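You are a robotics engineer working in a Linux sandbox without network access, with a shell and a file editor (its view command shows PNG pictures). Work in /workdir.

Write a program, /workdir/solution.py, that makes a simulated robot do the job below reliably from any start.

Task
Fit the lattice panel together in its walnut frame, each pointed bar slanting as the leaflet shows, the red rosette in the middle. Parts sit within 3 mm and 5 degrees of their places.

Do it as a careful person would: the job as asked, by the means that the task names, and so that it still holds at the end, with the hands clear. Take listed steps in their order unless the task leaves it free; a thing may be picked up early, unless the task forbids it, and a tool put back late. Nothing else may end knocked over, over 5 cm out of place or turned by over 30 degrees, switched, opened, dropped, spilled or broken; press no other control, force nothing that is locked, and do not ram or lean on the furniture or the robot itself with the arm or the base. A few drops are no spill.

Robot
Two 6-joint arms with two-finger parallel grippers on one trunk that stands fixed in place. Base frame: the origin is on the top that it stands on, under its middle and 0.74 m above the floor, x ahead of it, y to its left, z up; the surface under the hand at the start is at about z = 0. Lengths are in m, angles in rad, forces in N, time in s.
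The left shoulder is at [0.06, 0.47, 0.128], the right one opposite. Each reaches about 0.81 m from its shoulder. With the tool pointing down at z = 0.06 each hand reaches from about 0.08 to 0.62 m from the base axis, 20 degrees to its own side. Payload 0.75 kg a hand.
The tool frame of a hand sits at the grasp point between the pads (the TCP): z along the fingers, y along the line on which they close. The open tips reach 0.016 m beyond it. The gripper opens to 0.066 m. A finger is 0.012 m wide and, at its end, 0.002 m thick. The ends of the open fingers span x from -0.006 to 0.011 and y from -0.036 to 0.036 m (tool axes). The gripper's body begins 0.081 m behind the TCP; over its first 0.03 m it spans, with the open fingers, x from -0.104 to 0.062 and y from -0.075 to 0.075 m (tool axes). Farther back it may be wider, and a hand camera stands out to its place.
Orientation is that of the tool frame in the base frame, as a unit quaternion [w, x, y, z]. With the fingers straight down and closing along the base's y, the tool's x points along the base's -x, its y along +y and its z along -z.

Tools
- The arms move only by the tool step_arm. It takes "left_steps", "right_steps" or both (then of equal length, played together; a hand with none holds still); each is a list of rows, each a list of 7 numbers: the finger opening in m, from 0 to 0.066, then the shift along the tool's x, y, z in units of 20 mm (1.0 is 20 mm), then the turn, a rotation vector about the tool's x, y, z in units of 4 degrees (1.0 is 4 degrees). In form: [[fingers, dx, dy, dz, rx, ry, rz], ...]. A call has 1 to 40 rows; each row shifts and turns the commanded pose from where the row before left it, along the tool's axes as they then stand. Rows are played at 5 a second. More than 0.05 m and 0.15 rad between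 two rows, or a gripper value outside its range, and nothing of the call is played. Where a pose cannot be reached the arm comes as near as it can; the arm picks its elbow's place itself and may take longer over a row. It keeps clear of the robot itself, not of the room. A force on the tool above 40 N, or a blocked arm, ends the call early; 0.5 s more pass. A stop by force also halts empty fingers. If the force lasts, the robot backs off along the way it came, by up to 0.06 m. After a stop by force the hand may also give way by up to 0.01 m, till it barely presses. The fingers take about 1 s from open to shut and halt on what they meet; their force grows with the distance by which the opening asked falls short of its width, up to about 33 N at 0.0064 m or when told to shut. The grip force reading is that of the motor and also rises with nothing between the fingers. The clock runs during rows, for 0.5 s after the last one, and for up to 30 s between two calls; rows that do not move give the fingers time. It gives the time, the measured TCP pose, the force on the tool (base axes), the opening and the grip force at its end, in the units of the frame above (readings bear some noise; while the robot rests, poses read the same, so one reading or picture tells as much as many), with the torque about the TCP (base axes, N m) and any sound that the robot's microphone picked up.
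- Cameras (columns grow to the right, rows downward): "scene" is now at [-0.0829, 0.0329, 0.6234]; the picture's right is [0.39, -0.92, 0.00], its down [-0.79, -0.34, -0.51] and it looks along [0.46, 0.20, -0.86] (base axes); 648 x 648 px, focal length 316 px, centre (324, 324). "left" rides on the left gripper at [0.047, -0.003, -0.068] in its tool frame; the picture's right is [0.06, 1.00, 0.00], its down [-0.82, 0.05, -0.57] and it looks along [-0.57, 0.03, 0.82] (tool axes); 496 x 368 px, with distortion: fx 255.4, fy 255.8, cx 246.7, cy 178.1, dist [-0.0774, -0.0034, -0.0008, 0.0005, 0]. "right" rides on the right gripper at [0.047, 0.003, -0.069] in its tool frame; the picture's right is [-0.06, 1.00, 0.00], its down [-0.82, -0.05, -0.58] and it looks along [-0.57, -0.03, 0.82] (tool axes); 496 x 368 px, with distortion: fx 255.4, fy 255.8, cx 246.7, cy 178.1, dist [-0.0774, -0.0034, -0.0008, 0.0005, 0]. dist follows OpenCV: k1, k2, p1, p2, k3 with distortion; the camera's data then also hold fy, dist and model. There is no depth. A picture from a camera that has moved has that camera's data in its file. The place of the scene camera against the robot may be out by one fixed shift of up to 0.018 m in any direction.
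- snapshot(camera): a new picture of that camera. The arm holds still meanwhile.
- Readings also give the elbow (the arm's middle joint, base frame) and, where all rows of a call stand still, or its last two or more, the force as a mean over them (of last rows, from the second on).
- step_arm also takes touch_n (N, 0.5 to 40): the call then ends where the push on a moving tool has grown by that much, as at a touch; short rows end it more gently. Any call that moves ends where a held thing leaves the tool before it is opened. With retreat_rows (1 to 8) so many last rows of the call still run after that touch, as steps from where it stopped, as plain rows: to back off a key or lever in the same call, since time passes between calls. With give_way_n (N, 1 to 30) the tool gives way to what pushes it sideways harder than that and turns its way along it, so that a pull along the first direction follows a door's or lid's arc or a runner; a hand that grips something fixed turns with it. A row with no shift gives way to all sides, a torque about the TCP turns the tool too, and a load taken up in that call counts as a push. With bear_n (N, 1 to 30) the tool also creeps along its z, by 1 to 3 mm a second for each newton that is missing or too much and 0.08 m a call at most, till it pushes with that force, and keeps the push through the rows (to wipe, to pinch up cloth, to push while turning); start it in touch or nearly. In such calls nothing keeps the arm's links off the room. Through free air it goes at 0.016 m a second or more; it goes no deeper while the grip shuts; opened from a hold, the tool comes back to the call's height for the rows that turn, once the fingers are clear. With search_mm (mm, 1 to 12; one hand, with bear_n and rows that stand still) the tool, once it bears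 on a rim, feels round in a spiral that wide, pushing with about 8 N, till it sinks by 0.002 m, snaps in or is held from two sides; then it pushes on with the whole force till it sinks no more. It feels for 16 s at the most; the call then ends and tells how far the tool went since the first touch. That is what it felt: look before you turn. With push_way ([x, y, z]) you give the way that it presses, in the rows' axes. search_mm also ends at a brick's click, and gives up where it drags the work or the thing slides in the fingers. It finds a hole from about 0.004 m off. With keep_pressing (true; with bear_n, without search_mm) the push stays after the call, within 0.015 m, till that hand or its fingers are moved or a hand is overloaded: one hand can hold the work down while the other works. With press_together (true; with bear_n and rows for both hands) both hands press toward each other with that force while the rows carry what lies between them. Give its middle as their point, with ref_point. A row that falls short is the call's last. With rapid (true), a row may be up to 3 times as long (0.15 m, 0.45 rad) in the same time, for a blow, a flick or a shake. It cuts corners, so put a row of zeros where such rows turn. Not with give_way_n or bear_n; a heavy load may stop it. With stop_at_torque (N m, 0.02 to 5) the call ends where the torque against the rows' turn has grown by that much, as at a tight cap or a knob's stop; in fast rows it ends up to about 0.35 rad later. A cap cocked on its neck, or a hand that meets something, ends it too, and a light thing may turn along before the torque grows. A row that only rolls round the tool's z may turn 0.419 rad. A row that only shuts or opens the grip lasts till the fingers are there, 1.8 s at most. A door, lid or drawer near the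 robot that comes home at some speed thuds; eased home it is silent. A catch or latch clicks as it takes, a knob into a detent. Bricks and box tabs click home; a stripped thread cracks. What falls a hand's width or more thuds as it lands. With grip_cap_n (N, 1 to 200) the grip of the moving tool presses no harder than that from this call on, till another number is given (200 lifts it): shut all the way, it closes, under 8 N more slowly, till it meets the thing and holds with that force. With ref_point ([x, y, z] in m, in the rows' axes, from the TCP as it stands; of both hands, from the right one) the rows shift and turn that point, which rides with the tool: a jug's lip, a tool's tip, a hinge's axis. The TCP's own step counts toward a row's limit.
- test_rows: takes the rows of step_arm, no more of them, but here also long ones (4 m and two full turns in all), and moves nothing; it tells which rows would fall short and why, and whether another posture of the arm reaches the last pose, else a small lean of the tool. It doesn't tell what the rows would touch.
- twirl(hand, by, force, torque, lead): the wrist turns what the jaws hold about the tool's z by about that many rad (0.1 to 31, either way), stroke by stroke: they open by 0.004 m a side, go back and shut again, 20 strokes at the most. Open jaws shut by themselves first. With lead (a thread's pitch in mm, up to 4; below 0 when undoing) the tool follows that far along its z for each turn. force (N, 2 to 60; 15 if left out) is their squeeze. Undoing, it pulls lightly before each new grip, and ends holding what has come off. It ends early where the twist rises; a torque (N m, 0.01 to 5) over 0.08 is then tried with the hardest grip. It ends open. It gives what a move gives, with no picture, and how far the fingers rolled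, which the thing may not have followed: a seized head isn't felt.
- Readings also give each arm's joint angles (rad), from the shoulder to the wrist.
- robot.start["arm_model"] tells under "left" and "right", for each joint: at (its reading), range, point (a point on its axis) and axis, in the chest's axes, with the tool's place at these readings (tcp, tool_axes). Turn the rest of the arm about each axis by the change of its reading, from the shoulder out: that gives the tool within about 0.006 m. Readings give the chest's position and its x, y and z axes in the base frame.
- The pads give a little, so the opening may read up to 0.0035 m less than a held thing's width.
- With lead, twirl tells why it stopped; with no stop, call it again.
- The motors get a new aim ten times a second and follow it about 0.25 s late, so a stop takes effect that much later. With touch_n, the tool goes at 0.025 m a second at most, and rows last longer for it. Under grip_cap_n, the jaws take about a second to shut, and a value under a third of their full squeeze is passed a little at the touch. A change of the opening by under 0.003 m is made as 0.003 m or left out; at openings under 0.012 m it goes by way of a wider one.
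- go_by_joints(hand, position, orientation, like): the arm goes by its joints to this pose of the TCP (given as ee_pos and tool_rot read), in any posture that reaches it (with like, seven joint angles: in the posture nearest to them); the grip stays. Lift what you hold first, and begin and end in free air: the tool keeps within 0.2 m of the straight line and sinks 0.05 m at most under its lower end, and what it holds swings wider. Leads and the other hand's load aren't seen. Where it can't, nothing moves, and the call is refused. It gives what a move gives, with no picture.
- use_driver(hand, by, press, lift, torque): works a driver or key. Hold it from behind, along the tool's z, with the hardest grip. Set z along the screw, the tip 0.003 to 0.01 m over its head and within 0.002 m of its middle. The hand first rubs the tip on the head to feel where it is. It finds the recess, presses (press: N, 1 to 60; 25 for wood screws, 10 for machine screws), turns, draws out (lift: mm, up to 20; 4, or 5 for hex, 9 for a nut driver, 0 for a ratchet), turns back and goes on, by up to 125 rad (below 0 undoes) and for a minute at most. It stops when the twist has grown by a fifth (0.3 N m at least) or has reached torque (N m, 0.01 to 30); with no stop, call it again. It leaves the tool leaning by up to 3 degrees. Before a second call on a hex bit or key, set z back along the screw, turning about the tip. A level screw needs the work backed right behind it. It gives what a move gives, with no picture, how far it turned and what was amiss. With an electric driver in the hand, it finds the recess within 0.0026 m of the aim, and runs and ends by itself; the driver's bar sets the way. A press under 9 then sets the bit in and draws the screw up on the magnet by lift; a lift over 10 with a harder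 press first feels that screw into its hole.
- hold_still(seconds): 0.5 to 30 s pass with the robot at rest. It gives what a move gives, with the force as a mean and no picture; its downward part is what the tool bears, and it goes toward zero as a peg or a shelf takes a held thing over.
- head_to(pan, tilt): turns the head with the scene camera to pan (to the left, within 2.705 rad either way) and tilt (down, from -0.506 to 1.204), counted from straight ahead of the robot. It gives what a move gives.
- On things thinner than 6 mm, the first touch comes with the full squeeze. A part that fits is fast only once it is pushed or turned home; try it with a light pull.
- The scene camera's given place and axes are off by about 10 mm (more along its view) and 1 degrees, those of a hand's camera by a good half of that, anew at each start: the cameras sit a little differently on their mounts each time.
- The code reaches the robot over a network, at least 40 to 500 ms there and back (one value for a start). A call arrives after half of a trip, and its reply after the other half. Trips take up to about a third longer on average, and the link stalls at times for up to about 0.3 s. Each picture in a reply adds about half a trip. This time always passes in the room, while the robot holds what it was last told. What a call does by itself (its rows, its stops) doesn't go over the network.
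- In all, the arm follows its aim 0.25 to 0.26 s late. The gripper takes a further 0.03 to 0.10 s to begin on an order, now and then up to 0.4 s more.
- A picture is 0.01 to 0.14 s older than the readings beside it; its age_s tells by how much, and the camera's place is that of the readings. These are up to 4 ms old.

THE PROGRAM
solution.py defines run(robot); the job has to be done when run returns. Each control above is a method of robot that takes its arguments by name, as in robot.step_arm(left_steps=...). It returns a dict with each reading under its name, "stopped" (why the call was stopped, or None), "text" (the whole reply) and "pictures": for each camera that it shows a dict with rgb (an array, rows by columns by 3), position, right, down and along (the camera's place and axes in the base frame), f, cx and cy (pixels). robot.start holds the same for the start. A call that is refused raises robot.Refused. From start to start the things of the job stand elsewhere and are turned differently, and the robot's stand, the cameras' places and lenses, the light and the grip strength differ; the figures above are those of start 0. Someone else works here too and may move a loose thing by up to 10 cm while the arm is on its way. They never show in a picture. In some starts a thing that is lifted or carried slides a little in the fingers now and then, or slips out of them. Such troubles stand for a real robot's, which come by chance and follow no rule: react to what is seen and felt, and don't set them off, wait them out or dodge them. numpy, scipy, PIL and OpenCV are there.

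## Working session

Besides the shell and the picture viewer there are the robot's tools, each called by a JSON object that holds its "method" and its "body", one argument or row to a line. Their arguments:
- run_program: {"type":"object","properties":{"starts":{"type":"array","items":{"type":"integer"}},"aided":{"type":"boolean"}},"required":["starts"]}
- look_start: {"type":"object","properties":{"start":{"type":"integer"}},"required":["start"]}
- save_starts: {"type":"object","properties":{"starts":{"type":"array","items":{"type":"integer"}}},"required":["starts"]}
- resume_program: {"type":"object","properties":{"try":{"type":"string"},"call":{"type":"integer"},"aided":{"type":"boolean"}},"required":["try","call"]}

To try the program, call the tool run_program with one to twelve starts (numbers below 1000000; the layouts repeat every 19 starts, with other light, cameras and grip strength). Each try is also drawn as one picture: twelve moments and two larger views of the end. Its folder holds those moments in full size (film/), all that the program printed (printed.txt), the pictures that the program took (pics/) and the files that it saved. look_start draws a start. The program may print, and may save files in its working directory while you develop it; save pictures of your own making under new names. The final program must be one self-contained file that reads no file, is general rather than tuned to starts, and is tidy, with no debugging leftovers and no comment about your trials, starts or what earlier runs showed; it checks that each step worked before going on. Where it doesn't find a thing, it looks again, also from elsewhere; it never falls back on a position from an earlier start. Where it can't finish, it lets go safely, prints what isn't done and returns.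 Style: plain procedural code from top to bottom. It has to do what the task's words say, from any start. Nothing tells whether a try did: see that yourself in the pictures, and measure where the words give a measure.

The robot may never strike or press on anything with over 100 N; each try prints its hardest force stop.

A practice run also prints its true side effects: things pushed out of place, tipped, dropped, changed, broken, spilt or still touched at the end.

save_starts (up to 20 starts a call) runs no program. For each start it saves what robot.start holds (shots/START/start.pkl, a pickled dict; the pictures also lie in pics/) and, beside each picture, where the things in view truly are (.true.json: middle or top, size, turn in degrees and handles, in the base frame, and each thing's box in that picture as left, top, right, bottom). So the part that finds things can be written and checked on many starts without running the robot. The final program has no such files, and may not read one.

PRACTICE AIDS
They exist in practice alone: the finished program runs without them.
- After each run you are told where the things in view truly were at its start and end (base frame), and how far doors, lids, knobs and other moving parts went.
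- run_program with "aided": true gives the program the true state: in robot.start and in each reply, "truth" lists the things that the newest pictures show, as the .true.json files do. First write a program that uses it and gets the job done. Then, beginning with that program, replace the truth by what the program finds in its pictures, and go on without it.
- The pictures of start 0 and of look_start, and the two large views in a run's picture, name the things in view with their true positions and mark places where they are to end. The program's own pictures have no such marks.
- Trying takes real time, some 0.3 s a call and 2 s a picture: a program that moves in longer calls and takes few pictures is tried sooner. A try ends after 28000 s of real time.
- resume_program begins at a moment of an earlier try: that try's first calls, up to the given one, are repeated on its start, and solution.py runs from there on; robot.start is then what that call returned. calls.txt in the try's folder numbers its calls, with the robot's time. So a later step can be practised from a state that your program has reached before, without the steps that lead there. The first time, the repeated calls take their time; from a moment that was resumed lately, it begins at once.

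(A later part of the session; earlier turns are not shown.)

{"method": "run_program", "body": {
  "starts": [404,405,406,407,408,409,410,411,412,337,334,322],
  "aided": true
}}

```text
start 404: the program ran to its end; ended at 713 s after 481 calls; force stops 0; side effects: none; picture: runs/023_start404/film.png
truly, at the start (base frame, m): walnut lattice frame middle [0.207, 0.037, 0.011], turned 171.0 degrees; notched maple strip middle [0.291, 0.215, 0.009], turned 173.0 degrees; notched maple strip middle [0.348, 0.307, 0.009], turned 7.0 degrees; notched maple strip middle [0.3, 0.258, 0.009], turned 2.0 degrees; notched maple strip middle [0.384, 0.357, 0.009], turned 3.0 degrees; pointed oak bar middle [0.399, 0.131, 0.009], turned 60.0 degrees; pointed oak bar middle [0.368, -0.098, 0.009], turned -67.0 degrees; pointed oak bar middle [0.504, -0.263, 0.009], turned -47.0 degrees; pointed oak bar middle [0.315, -0.231, 0.009], turned 103.0 degrees; pointed oak bar middle [0.188, -0.17, 0.009], turned 75.0 degrees; pointed oak bar middle [0.451, 0.007, 0.009], turned 61.0 degrees; pointed oak bar middle [0.407, -0.193, 0.009], turned -156.0 degrees; pointed oak bar middle [0.211, -0.346, 0.009], turned -147.0 degrees; red rosette middle [0.301, 0.455, 0.013], turned -151.0 degrees; red caul middle [0.305, -0.415, 0.015], turned -90.0 degrees; leaflet middle [0.608, 0.027, 0.133], turned -87.0 degrees
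truly, at the end (base frame, m): walnut lattice frame middle [0.214, 0.046, 0.011], turned 168.0 degrees; notched maple strip middle [0.183, 0.052, 0.015], turned 78.0 degrees; notched maple strip middle [0.207, 0.015, 0.015], turned 168.0 degrees; notched maple strip middle [0.245, 0.039, 0.015], turned -102.0 degrees; notched maple strip middle [0.22, 0.077, 0.015], turned 168.0 degrees; pointed oak bar middle [0.29, 0.096, 0.015], turned 124.0 degrees; pointed oak bar middle [0.164, 0.121, 0.015], turned -147.0 degrees; pointed oak bar middle [0.138, -0.003, 0.015], turned -57.0 degrees; pointed oak bar middle [0.151, 0.059, 0.015], turned 123.0 degrees; pointed oak bar middle [0.276, 0.033, 0.015], turned 123.0 degrees; pointed oak bar middle [0.227, 0.108, 0.015], turned -147.0 degrees; pointed oak bar middle [0.201, -0.017, 0.015], turned -147.0 degrees; pointed oak bar middle [0.263, -0.03, 0.015], turned -147.0 degrees; red rosette middle [0.213, 0.046, 0.019], turned -73.0 degrees; red caul middle [0.305, -0.415, 0.015], turned -90.0 degrees; checkered strip middle [0.305, -0.472, 0.009], turned -90.0 degrees
The panel is complete.
{'RETRY': 1, ' trail': 18, ' back': 1} cpu 87

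start 405: the program ran to its end; ended at 815 s after 520 calls; force stops 0; side effects: none; picture: runs/023_start405/film.png
truly, at the start (base frame, m): walnut lattice frame middle [0.366, 0.077, 0.011], turned -92.0 degrees; notched maple strip middle [0.305, 0.227, 0.009], turned 1.0 degrees; notched maple strip middle [0.323, 0.305, 0.009], turned 5.0 degrees; notched maple strip middle [0.352, 0.269, 0.009], turned 0.0 degrees; notched maple strip middle [0.322, 0.37, 0.009], turned -8.0 degrees; pointed oak bar middle [0.334, -0.337, 0.009], turned -52.0 degrees; pointed oak bar middle [0.109, -0.142, 0.009], turned -66.0 degrees; pointed oak bar middle [0.283, -0.247, 0.009], turned -6.0 degrees; pointed oak bar middle [0.263, -0.09, 0.009], turned -46.0 degrees; pointed oak bar middle [0.368, -0.094, 0.009], turned 140.0 degrees; pointed oak bar middle [0.151, 0.001, 0.009], turned 47.0 degrees; pointed oak bar middle [0.411, -0.213, 0.009], turned 178.0 degrees; pointed oak bar middle [0.169, -0.328, 0.009], turned 9.0 degrees; red rosette middle [0.242, 0.454, 0.013], turned 83.0 degrees; red caul middle [0.305, -0.415, 0.015], turned -90.0 degrees; leaflet middle [0.606, 0.04, 0.133], turned -91.0 degrees
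truly, at the end (base frame, m): walnut lattice frame middle [0.376, 0.086, 0.011], turned -95.0 degrees; notched maple strip middle [0.408, 0.083, 0.015], turned -95.0 degrees; notched maple strip middle [0.373, 0.054, 0.015], turned -5.0 degrees; notched maple strip middle [0.344, 0.088, 0.015], turned -95.0 degrees; notched maple strip middle [0.378, 0.118, 0.015], turned -5.0 degrees; pointed oak bar middle [0.318, 0.155, 0.015], turned 41.0 degrees; pointed oak bar middle [0.434, 0.017, 0.015], turned -139.0 degrees; pointed oak bar middle [0.307, 0.028, 0.015], turned 130.0 degrees; pointed oak bar middle [0.445, 0.144, 0.015], turned -49.0 degrees; pointed oak bar middle [0.44, 0.08, 0.015], turned 130.0 degrees; pointed oak bar middle [0.312, 0.091, 0.015], turned -49.0 degrees; pointed oak bar middle [0.371, 0.022, 0.015], turned -140.0 degrees; pointed oak bar middle [0.381, 0.15, 0.015], turned -140.0 degrees; red rosette middle [0.376, 0.086, 0.019], turned -57.0 degrees; red caul middle [0.305, -0.415, 0.015], turned -90.0 degrees; checkered strip middle [0.305, -0.472, 0.009], turned -90.0 degrees
The panel is complete.
{' trail': 14, 'LOST': 1, 'SET DOWN': 1, 'HAND OVER': 1, 'UNSEATED': 1, 'search': 1, ' back': 2} cpu 111

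start 406: the program ran to its end; ended at 298 s after 156 calls; force stops 0; side effects: none; picture: runs/023_start406/film.png
truly, at the start (base frame, m): walnut lattice frame middle [0.358, 0.07, 0.011], turned -96.0 degrees; notched maple strip middle [0.364, 0.214, 0.009], turned 179.0 degrees; notched maple strip middle [0.335, 0.295, 0.009], turned 0.0 degrees; notched maple strip middle [0.35, 0.247, 0.009], turned 0.0 degrees; notched maple strip middle [0.293, 0.361, 0.009], turned 5.0 degrees; pointed oak bar middle [0.284, -0.154, 0.009], turned 4.0 degrees; pointed oak bar middle [0.385, -0.281, 0.009], turned -53.0 degrees; pointed oak bar middle [0.213, -0.282, 0.009], turned -138.0 degrees; pointed oak bar middle [0.151, -0.043, 0.009], turned -163.0 degrees; pointed oak bar middle [0.308, -0.071, 0.009], turned -178.0 degrees; pointed oak bar middle [0.44, -0.125, 0.009], turned 124.0 degrees; pointed oak bar middle [0.425, -0.362, 0.009], turned -34.0 degrees; pointed oak bar middle [0.372, -0.214, 0.009], turned -7.0 degrees; red rosette middle [0.24, 0.427, 0.013], turned 81.0 degrees; leaflet middle [0.6, 0.013, 0.133], turned -93.0 degrees; red caul middle [0.305, -0.415, 0.015], turned -90.0 degrees
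truly, at the end (base frame, m): walnut lattice frame middle [0.358, 0.07, 0.011], turned -96.0 degrees; notched maple strip middle [0.364, 0.214, 0.009], turned 179.0 degrees; notched maple strip middle [0.335, 0.295, 0.009], turned 0.0 degrees; notched maple strip middle [0.35, 0.247, 0.009], turned 0.0 degrees; notched maple strip middle [0.293, 0.361, 0.009], turned 5.0 degrees; pointed oak bar middle [0.284, -0.154, 0.009], turned 4.0 degrees; pointed oak bar middle [0.385, -0.281, 0.009], turned -53.0 degrees; pointed oak bar middle [0.213, -0.282, 0.009], turned -138.0 degrees; pointed oak bar middle [0.151, -0.043, 0.009], turned -163.0 degrees; pointed oak bar middle [0.308, -0.071, 0.009], turned -178.0 degrees; pointed oak bar middle [0.44, -0.125, 0.009], turned 124.0 degrees; pointed oak bar middle [0.425, -0.362, 0.009], turned -34.0 degrees; pointed oak bar middle [0.372, -0.214, 0.009], turned -7.0 degrees; red rosette middle [0.24, 0.427, 0.013], turned 81.0 degrees; red caul middle [0.305, -0.415, 0.015], turned -90.0 degrees; checkered strip middle [0.305, -0.472, 0.009], turned -90.0 degrees
Not done: the walnut frame was not found for certain, so no part was fitted.
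{} cpu 48

start 407: the program ran to its end; ended at 2015 s after 754 calls; force stops 0; side effects: none; picture: runs/023_start407/film.png
truly, at the start (base frame, m): walnut lattice frame middle [0.346, 0.061, 0.011], turned -87.0 degrees; notched maple strip middle [0.307, 0.235, 0.009], turned 16.0 degrees; notched maple strip middle [0.332, 0.303, 0.009], turned 8.0 degrees; notched maple strip middle [0.436, 0.396, 0.009], turned -172.0 degrees; notched maple strip middle [0.33, 0.345, 0.009], turned 0.0 degrees; pointed oak bar middle [0.248, -0.08, 0.009], turned -176.0 degrees; pointed oak bar middle [0.268, -0.244, 0.009], turned -162.0 degrees; pointed oak bar middle [0.128, -0.296, 0.009], turned -16.0 degrees; pointed oak bar middle [0.462, -0.121, 0.009], turned 96.0 degrees; pointed oak bar middle [0.378, -0.326, 0.009], turned 49.0 degrees; pointed oak bar middle [0.121, -0.165, 0.009], turned 170.0 degrees; pointed oak bar middle [0.177, 0.142, 0.009], turned -61.0 degrees; pointed oak bar middle [0.416, -0.224, 0.009], turned 161.0 degrees; red rosette middle [0.374, 0.473, 0.013], turned 112.0 degrees; leaflet middle [0.61, 0.021, 0.133], turned -94.0 degrees; red caul middle [0.305, -0.415, 0.015], turned -90.0 degrees
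truly, at the end (base frame, m): walnut lattice frame middle [0.371, 0.17, 0.011], turned 80.0 degrees; notched maple strip middle [0.339, 0.176, 0.015], turned 80.0 degrees; notched maple strip middle [0.381, 0.181, 0.033], turned 170.0 degrees; notched maple strip middle [0.402, 0.164, 0.015], turned -100.0 degrees; notched maple strip middle [0.377, 0.202, 0.015], turned 170.0 degrees; pointed oak bar middle [0.305, 0.175, 0.015], turned -60.0 degrees; pointed oak bar middle [0.445, 0.222, 0.015], turned 125.0 degrees; pointed oak bar middle [0.359, 0.107, 0.015], turned 35.0 degrees; pointed oak bar middle [0.319, 0.244, 0.015], turned 35.0 degrees; pointed oak bar middle [0.382, 0.233, 0.015], turned -145.0 degrees; pointed oak bar middle [0.423, 0.095, 0.015], turned -146.0 degrees; pointed oak bar middle [0.296, 0.117, 0.015], turned 126.0 degrees; pointed oak bar middle [0.434, 0.159, 0.015], turned 125.0 degrees; red rosette middle [0.368, 0.152, 0.019], turned 143.0 degrees; red caul middle [0.305, -0.415, 0.015], turned -90.0 degrees; checkered strip middle [0.305, -0.472, 0.009], turned -90.0 degrees
Not done; still not in place: upper strip, rosette, pointed bar.
{'RETRY': 4, 'lead again': 1, ' trail': 17, 'STOP': 1, 'LOST': 1, 'BLOCKED': 1, 'NOT SEEN': 5, 'NO PANEL': 6, 'search': 7, ' back': 1} cpu 635

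start 408: the program ran to its end; ended at 768 s after 454 calls; force stops 0; side effects: none; picture: runs/023_start408/film.png
truly, at the start (base frame, m): walnut lattice frame middle [0.208, -0.06, 0.011], turned -180.0 degrees; notched maple strip middle [0.414, 0.034, 0.009], turned -137.0 degrees; notched maple strip middle [0.312, 0.207, 0.009], turned 0.0 degrees; notched maple strip middle [0.424, 0.16, 0.009], turned 5.0 degrees; notched maple strip middle [0.284, 0.253, 0.009], turned -3.0 degrees; pointed oak bar middle [0.432, -0.396, 0.009], turned -88.0 degrees; pointed oak bar middle [0.483, -0.282, 0.009], turned -64.0 degrees; pointed oak bar middle [0.4, -0.104, 0.009], turned -22.0 degrees; pointed oak bar middle [0.244, -0.338, 0.009], turned -34.0 degrees; pointed oak bar middle [0.11, -0.242, 0.009], turned -8.0 degrees; pointed oak bar middle [0.218, -0.439, 0.009], turned -175.0 degrees; pointed oak bar middle [0.369, -0.415, 0.009], turned 8.0 degrees; pointed oak bar middle [0.345, -0.226, 0.009], turned -97.0 degrees; red rosette middle [0.385, 0.33, 0.013], turned -33.0 degrees; red caul middle [0.305, -0.515, 0.015], turned -90.0 degrees; leaflet middle [0.62, -0.094, 0.133], turned -91.0 degrees
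truly, at the end (base frame, m): 
The panel is complete.
{' trail': 13, 'SET DOWN': 1} cpu 84

start 409: the program ran to its end; ended at 844 s after 454 calls; force stops 0; side effects: none; picture: runs/023_start409/film.png
truly, at the start (base frame, m): walnut lattice frame middle [0.374, 0.041, 0.011], turned -87.0 degrees; notched maple strip middle [0.263, 0.207, 0.009], turned -167.0 degrees; notched maple strip middle [0.298, 0.291, 0.009], turned -1.0 degrees; notched maple strip middle [0.334, 0.257, 0.009], turned -1.0 degrees; notched maple strip middle [0.334, 0.382, 0.009], turned -34.0 degrees; pointed oak bar middle [0.122, -0.113, 0.009], turned 59.0 degrees; pointed oak bar middle [0.29, -0.097, 0.009], turned 2.0 degrees; pointed oak bar middle [0.242, -0.262, 0.009], turned -122.0 degrees; pointed oak bar middle [0.541, -0.258, 0.009], turned 81.0 degrees; pointed oak bar middle [0.159, 0.067, 0.009], turned 128.0 degrees; pointed oak bar middle [0.303, -0.33, 0.009], turned 179.0 degrees; pointed oak bar middle [0.325, -0.179, 0.009], turned -116.0 degrees; pointed oak bar middle [0.395, -0.176, 0.009], turned -117.0 degrees; red rosette middle [0.512, 0.447, 0.013], turned -178.0 degrees; leaflet middle [0.603, 0.06, 0.133], turned -90.0 degrees; red caul middle [0.305, -0.415, 0.015], turned -90.0 degrees
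truly, at the end (base frame, m): 
The panel is complete.
{' trail': 14} cpu 85

start 410: the program ran to its end; ended at 689 s after 451 calls; force stops 0; side effects: none; picture: runs/023_start410/film.png
truly, at the start (base frame, m): walnut lattice frame middle [0.33, 0.15, 0.011], turned -90.0 degrees; notched maple strip middle [0.29, 0.345, 0.009], turned -17.0 degrees; notched maple strip middle [0.36, 0.416, 0.009], turned 1.0 degrees; notched maple strip middle [0.206, 0.291, 0.009], turned -180.0 degrees; notched maple strip middle [0.305, 0.467, 0.009], turned 15.0 degrees; pointed oak bar middle [0.23, -0.113, 0.009], turned 87.0 degrees; pointed oak bar middle [0.301, -0.035, 0.009], turned 2.0 degrees; pointed oak bar middle [0.349, -0.109, 0.009], turned 117.0 degrees; pointed oak bar middle [0.077, -0.109, 0.009], turned -128.0 degrees; pointed oak bar middle [0.155, -0.272, 0.009], turned 119.0 degrees; pointed oak bar middle [0.136, 0.141, 0.009], turned -39.0 degrees; pointed oak bar middle [0.318, -0.238, 0.009], turned -106.0 degrees; pointed oak bar middle [0.499, -0.019, 0.009], turned 93.0 degrees; red rosette middle [0.345, 0.581, 0.013], turned 110.0 degrees; leaflet middle [0.573, 0.272, 0.133], turned -89.0 degrees; red caul middle [0.305, -0.315, 0.015], turned -90.0 degrees
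truly, at the end (base frame, m): walnut lattice frame middle [0.338, 0.156, 0.011], turned -87.0 degrees; notched maple strip middle [0.306, 0.154, 0.015], turned -87.0 degrees; notched maple strip middle [0.34, 0.124, 0.015], turned -177.0 degrees; notched maple strip middle [0.37, 0.158, 0.015], turned -87.0 degrees; notched maple strip middle [0.337, 0.188, 0.015], turned 3.0 degrees; pointed oak bar middle [0.402, 0.159, 0.015], turned 139.0 degrees; pointed oak bar middle [0.399, 0.223, 0.015], turned -42.0 degrees; pointed oak bar middle [0.271, 0.216, 0.015], turned 48.0 degrees; pointed oak bar middle [0.335, 0.219, 0.015], turned -132.0 degrees; pointed oak bar middle [0.342, 0.092, 0.015], turned 48.0 degrees; pointed oak bar middle [0.274, 0.152, 0.015], turned -42.0 degrees; pointed oak bar middle [0.406, 0.096, 0.015], turned -132.0 degrees; pointed oak bar middle [0.278, 0.088, 0.015], turned 138.0 degrees; red rosette middle [0.338, 0.156, 0.019], turned -22.0 degrees; checkered strip middle [0.3, -0.488, 0.009], turned -90.0 degrees; checkered strip middle [0.306, -0.43, 0.009], turned 90.0 degrees
The panel is complete.
{' trail': 13, ' back': 3} cpu 83

start 411: the program ran to its end; ended at 658 s after 435 calls; force stops 0; side effects: none; picture: runs/023_start411/film.png
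truly, at the start (base frame, m): walnut lattice frame middle [0.33, 0.15, 0.011], turned -90.0 degrees; notched maple strip middle [0.383, 0.314, 0.009], turned 5.0 degrees; notched maple strip middle [0.252, 0.39, 0.009], turned -2.0 degrees; notched maple strip middle [0.338, 0.279, 0.009], turned 0.0 degrees; notched maple strip middle [0.283, 0.454, 0.009], turned 4.0 degrees; pointed oak bar middle [0.168, 0.168, 0.009], turned -159.0 degrees; pointed oak bar middle [0.141, 0.082, 0.009], turned -127.0 degrees; pointed oak bar middle [0.19, -0.1, 0.009], turned -88.0 degrees; pointed oak bar middle [0.06, -0.077, 0.009], turned -152.0 degrees; pointed oak bar middle [0.366, -0.151, 0.009], turned 67.0 degrees; pointed oak bar middle [0.47, -0.131, 0.009], turned -34.0 degrees; pointed oak bar middle [0.306, -0.02, 0.009], turned -9.0 degrees; pointed oak bar middle [0.433, -0.009, 0.009], turned -43.0 degrees; red rosette middle [0.503, 0.486, 0.013], turned 129.0 degrees; leaflet middle [0.606, 0.15, 0.133], turned -89.0 degrees; red caul middle [0.305, -0.315, 0.015], turned -90.0 degrees
truly, at the end (base frame, m): walnut lattice frame middle [0.339, 0.148, 0.011], turned -92.0 degrees; notched maple strip middle [0.371, 0.146, 0.015], turned -92.0 degrees; notched maple strip middle [0.338, 0.115, 0.015], turned 178.0 degrees; notched maple strip middle [0.307, 0.149, 0.015], turned -92.0 degrees; notched maple strip middle [0.341, 0.179, 0.015], turned 178.0 degrees; pointed oak bar middle [0.403, 0.145, 0.015], turned -47.0 degrees; pointed oak bar middle [0.406, 0.208, 0.015], turned -47.0 degrees; pointed oak bar middle [0.342, 0.211, 0.015], turned -137.0 degrees; pointed oak bar middle [0.272, 0.086, 0.015], turned 132.0 degrees; pointed oak bar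 middle [0.337, 0.084, 0.015], turned 42.0 degrees; pointed oak bar middle [0.401, 0.081, 0.015], turned 42.0 degrees; pointed oak bar middle [0.275, 0.15, 0.015], turned -47.0 degrees; pointed oak bar middle [0.278, 0.214, 0.015], turned -137.0 degrees; red rosette middle [0.339, 0.147, 0.019], turned -144.0 degrees; checkered strip middle [0.3, -0.488, 0.009], turned -90.0 degrees; checkered strip middle [0.306, -0.43, 0.009], turned 90.0 degrees
The panel is complete.
{' trail': 13} cpu 82

start 412: the program ran to its end; ended at 718 s after 440 calls; force stops 0; side effects: none; picture: runs/023_start412/film.png
truly, at the start (base frame, m): walnut lattice frame middle [0.341, 0.041, 0.011], turned 1.0 degrees; notched maple strip middle [0.291, 0.185, 0.009], turned 179.0 degrees; notched maple strip middle [0.268, 0.299, 0.009], turned -6.0 degrees; notched maple strip middle [0.253, 0.233, 0.009], turned 7.0 degrees; notched maple strip middle [0.288, 0.372, 0.009], turned 2.0 degrees; pointed oak bar middle [0.101, 0.043, 0.009], turned 2.0 degrees; pointed oak bar middle [0.192, 0.031, 0.009], turned 73.0 degrees; pointed oak bar middle [0.416, -0.126, 0.009], turned -51.0 degrees; pointed oak bar middle [0.356, -0.293, 0.009], turned 131.0 degrees; pointed oak bar middle [0.446, -0.21, 0.009], turned -140.0 degrees; pointed oak bar middle [0.154, -0.171, 0.009], turned -103.0 degrees; pointed oak bar middle [0.266, -0.33, 0.009], turned -19.0 degrees; pointed oak bar middle [0.228, -0.208, 0.009], turned 150.0 degrees; red rosette middle [0.383, 0.431, 0.013], turned -108.0 degrees; leaflet middle [0.599, 0.116, 0.133], turned -84.0 degrees; red caul middle [0.305, -0.415, 0.015], turned -90.0 degrees
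truly, at the end (base frame, m): walnut lattice frame middle [0.347, 0.05, 0.011], turned 1.0 degrees; notched maple strip middle [0.379, 0.05, 0.015], turned 91.0 degrees; notched maple strip middle [0.347, 0.017, 0.015], turned 1.0 degrees; notched maple strip middle [0.315, 0.049, 0.015], turned -89.0 degrees; notched maple strip middle [0.346, 0.081, 0.015], turned -179.0 degrees; pointed oak bar middle [0.411, 0.051, 0.015], turned 136.0 degrees; pointed oak bar middle [0.409, 0.115, 0.015], turned 137.0 degrees; pointed oak bar middle [0.283, 0.048, 0.015], turned -43.0 degrees; pointed oak bar middle [0.345, 0.114, 0.015], turned 47.0 degrees; pointed oak bar middle [0.281, 0.112, 0.015], turned -133.0 degrees; pointed oak bar middle [0.348, -0.014, 0.015], turned -134.0 degrees; pointed oak bar middle [0.284, -0.016, 0.015], turned 136.0 degrees; pointed oak bar middle [0.412, -0.013, 0.015], turned -134.0 degrees; red rosette middle [0.346, 0.05, 0.019], turned -106.0 degrees; red caul middle [0.305, -0.415, 0.015], turned -90.0 degrees; checkered strip middle [0.305, -0.472, 0.009], turned -90.0 degrees
The panel is complete.
{' trail': 13, ' back': 1} cpu 80

start 337: the program ran to its end; ended at 803 s after 511 calls; force stops 0; side effects: none; picture: runs/023_start337/film.png
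truly, at the start (base frame, m): walnut lattice frame middle [0.343, 0.061, 0.011], turned -84.0 degrees; notched maple strip middle [0.302, 0.205, 0.009], turned -2.0 degrees; notched maple strip middle [0.307, 0.288, 0.009], turned 2.0 degrees; notched maple strip middle [0.351, 0.24, 0.009], turned -176.0 degrees; notched maple strip middle [0.312, 0.343, 0.009], turned -10.0 degrees; pointed oak bar middle [0.135, -0.111, 0.009], turned 156.0 degrees; pointed oak bar middle [0.335, -0.214, 0.009], turned -90.0 degrees; pointed oak bar middle [0.263, -0.31, 0.009], turned 172.0 degrees; pointed oak bar middle [0.204, -0.178, 0.009], turned 0.0 degrees; pointed oak bar middle [0.165, -0.007, 0.009], turned 56.0 degrees; pointed oak bar middle [0.4, -0.145, 0.009], turned 0.0 degrees; pointed oak bar middle [0.214, -0.245, 0.009], turned 67.0 degrees; pointed oak bar middle [0.447, -0.263, 0.009], turned -175.0 degrees; red rosette middle [0.366, 0.431, 0.013], turned 156.0 degrees; leaflet middle [0.585, -0.024, 0.133], turned -94.0 degrees; red caul middle [0.305, -0.415, 0.015], turned -90.0 degrees
truly, at the end (base frame, m): walnut lattice frame middle [0.355, 0.066, 0.011], turned -82.0 degrees; notched maple strip middle [0.323, 0.062, 0.015], turned -82.0 degrees; notched maple strip middle [0.351, 0.098, 0.015], turned -172.0 degrees; notched maple strip middle [0.387, 0.07, 0.015], turned 98.0 degrees; notched maple strip middle [0.359, 0.034, 0.015], turned 8.0 degrees; pointed oak bar middle [0.41, 0.137, 0.015], turned -37.0 degrees; pointed oak bar middle [0.283, 0.121, 0.015], turned -127.0 degrees; pointed oak bar middle [0.346, 0.13, 0.015], turned -127.0 degrees; pointed oak bar middle [0.3, -0.006, 0.015], turned 143.0 degrees; pointed oak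 bar middle [0.418, 0.075, 0.015], turned 143.0 degrees; pointed oak bar middle [0.427, 0.012, 0.015], turned 52.0 degrees; pointed oak bar middle [0.364, 0.003, 0.015], turned 53.0 degrees; pointed oak bar middle [0.292, 0.058, 0.015], turned -37.0 degrees; red rosette middle [0.355, 0.066, 0.019], turned 163.0 degrees; red caul middle [0.305, -0.415, 0.015], turned -90.0 degrees; checkered strip middle [0.305, -0.472, 0.009], turned -90.0 degrees
The panel is complete.
{'RETRY': 4, 'lead again': 1, ' trail': 17, ' ease': 5, ' back': 1} cpu 92

start 334: the program ran to its end; ended at 705 s after 451 calls; force stops 0; side effects: none; picture: runs/023_start334/film.png
truly, at the start (base frame, m): walnut lattice frame middle [0.33, 0.15, 0.011], turned -90.0 degrees; notched maple strip middle [0.29, 0.345, 0.009], turned -17.0 degrees; notched maple strip middle [0.36, 0.416, 0.009], turned 1.0 degrees; notched maple strip middle [0.206, 0.291, 0.009], turned -180.0 degrees; notched maple strip middle [0.305, 0.468, 0.009], turned 15.0 degrees; pointed oak bar middle [0.23, -0.113, 0.009], turned 87.0 degrees; pointed oak bar middle [0.301, -0.035, 0.009], turned 2.0 degrees; pointed oak bar middle [0.349, -0.109, 0.009], turned 117.0 degrees; pointed oak bar middle [0.077, -0.109, 0.009], turned -128.0 degrees; pointed oak bar middle [0.155, -0.272, 0.009], turned 119.0 degrees; pointed oak bar middle [0.136, 0.141, 0.009], turned -39.0 degrees; pointed oak bar middle [0.318, -0.238, 0.009], turned -106.0 degrees; pointed oak bar middle [0.499, -0.019, 0.009], turned 93.0 degrees; red rosette middle [0.345, 0.581, 0.013], turned 110.0 degrees; red caul middle [0.305, -0.315, 0.015], turned -90.0 degrees; leaflet middle [0.573, 0.272, 0.133], turned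 -89.0 degrees
truly, at the end (base frame, m): walnut lattice frame middle [0.332, 0.149, 0.011], turned -90.0 degrees; notched maple strip middle [0.3, 0.149, 0.015], turned -90.0 degrees; notched maple strip middle [0.332, 0.117, 0.015], turned 180.0 degrees; notched maple strip middle [0.364, 0.149, 0.015], turned -90.0 degrees; notched maple strip middle [0.332, 0.181, 0.015], turned 0.0 degrees; pointed oak bar middle [0.268, 0.213, 0.015], turned 45.0 degrees; pointed oak bar middle [0.396, 0.149, 0.015], turned -45.0 degrees; pointed oak bar middle [0.331, 0.213, 0.015], turned 45.0 degrees; pointed oak bar middle [0.396, 0.212, 0.015], turned -45.0 degrees; pointed oak bar middle [0.331, 0.085, 0.015], turned 45.0 degrees; pointed oak bar middle [0.268, 0.149, 0.015], turned -45.0 degrees; pointed oak bar middle [0.396, 0.085, 0.015], turned -136.0 degrees; pointed oak bar middle [0.267, 0.084, 0.015], turned 135.0 degrees; red rosette middle [0.332, 0.149, 0.019], turned -25.0 degrees; checkered strip middle [0.3, -0.488, 0.009], turned -90.0 degrees; checkered strip middle [0.306, -0.43, 0.009], turned 90.0 degrees
The panel is complete.
{' trail': 13, 'SET DOWN': 1} cpu 86

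start 322: the program ran to its end; ended at 784 s after 448 calls; force stops 0; side effects: none; picture: runs/023_start322/film.png
truly, at the start (base frame, m): walnut lattice frame middle [0.346, 0.007, 0.011], turned -92.0 degrees; notched maple strip middle [0.165, 0.187, 0.009], turned 114.0 degrees; notched maple strip middle [0.362, 0.249, 0.009], turned -8.0 degrees; notched maple strip middle [0.372, 0.2, 0.009], turned 0.0 degrees; notched maple strip middle [0.439, 0.314, 0.009], turned -13.0 degrees; pointed oak bar middle [0.103, -0.11, 0.009], turned 59.0 degrees; pointed oak bar middle [0.317, -0.209, 0.009], turned -1.0 degrees; pointed oak bar middle [0.14, -0.332, 0.009], turned -137.0 degrees; pointed oak bar middle [0.279, -0.326, 0.009], turned -146.0 degrees; pointed oak bar middle [0.297, -0.127, 0.009], turned -4.0 degrees; pointed oak bar middle [0.414, -0.18, 0.009], turned 28.0 degrees; pointed oak bar middle [0.123, 0.039, 0.009], turned 18.0 degrees; pointed oak bar middle [0.219, -0.206, 0.009], turned 127.0 degrees; red rosette middle [0.396, 0.421, 0.013], turned 77.0 degrees; leaflet middle [0.615, -0.022, 0.133], turned -89.0 degrees; red caul middle [0.305, -0.465, 0.015], turned -90.0 degrees
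truly, at the end (base frame, m): walnut lattice frame middle [0.364, 0.059, 0.011], turned -91.0 degrees; notched maple strip middle [0.331, 0.059, 0.015], turned 89.0 degrees; notched maple strip middle [0.363, 0.027, 0.015], turned -1.0 degrees; notched maple strip middle [0.396, 0.058, 0.015], turned -91.0 degrees; notched maple strip middle [0.364, 0.091, 0.015], turned -1.0 degrees; pointed oak bar middle [0.365, 0.122, 0.015], turned 44.0 degrees; pointed oak bar middle [0.301, 0.124, 0.015], turned 44.0 degrees; pointed oak bar middle [0.299, -0.004, 0.015], turned 134.0 degrees; pointed oak bar middle [0.363, -0.005, 0.015], turned -136.0 degrees; pointed oak bar middle [0.429, 0.121, 0.015], turned -46.0 degrees; pointed oak bar middle [0.3, 0.06, 0.015], turned 133.0 degrees; pointed oak bar middle [0.428, 0.057, 0.015], turned 134.0 degrees; pointed oak bar middle [0.427, -0.006, 0.015], turned -137.0 degrees; red rosette middle [0.364, 0.059, 0.019], turned -58.0 degrees; red caul middle [0.305, -0.465, 0.015], turned -90.0 degrees; checkered strip middle [0.305, -0.522, 0.009], turned -90.0 degrees
The panel is complete.
{' trail': 13, ' ease': 1} cpu 83
```

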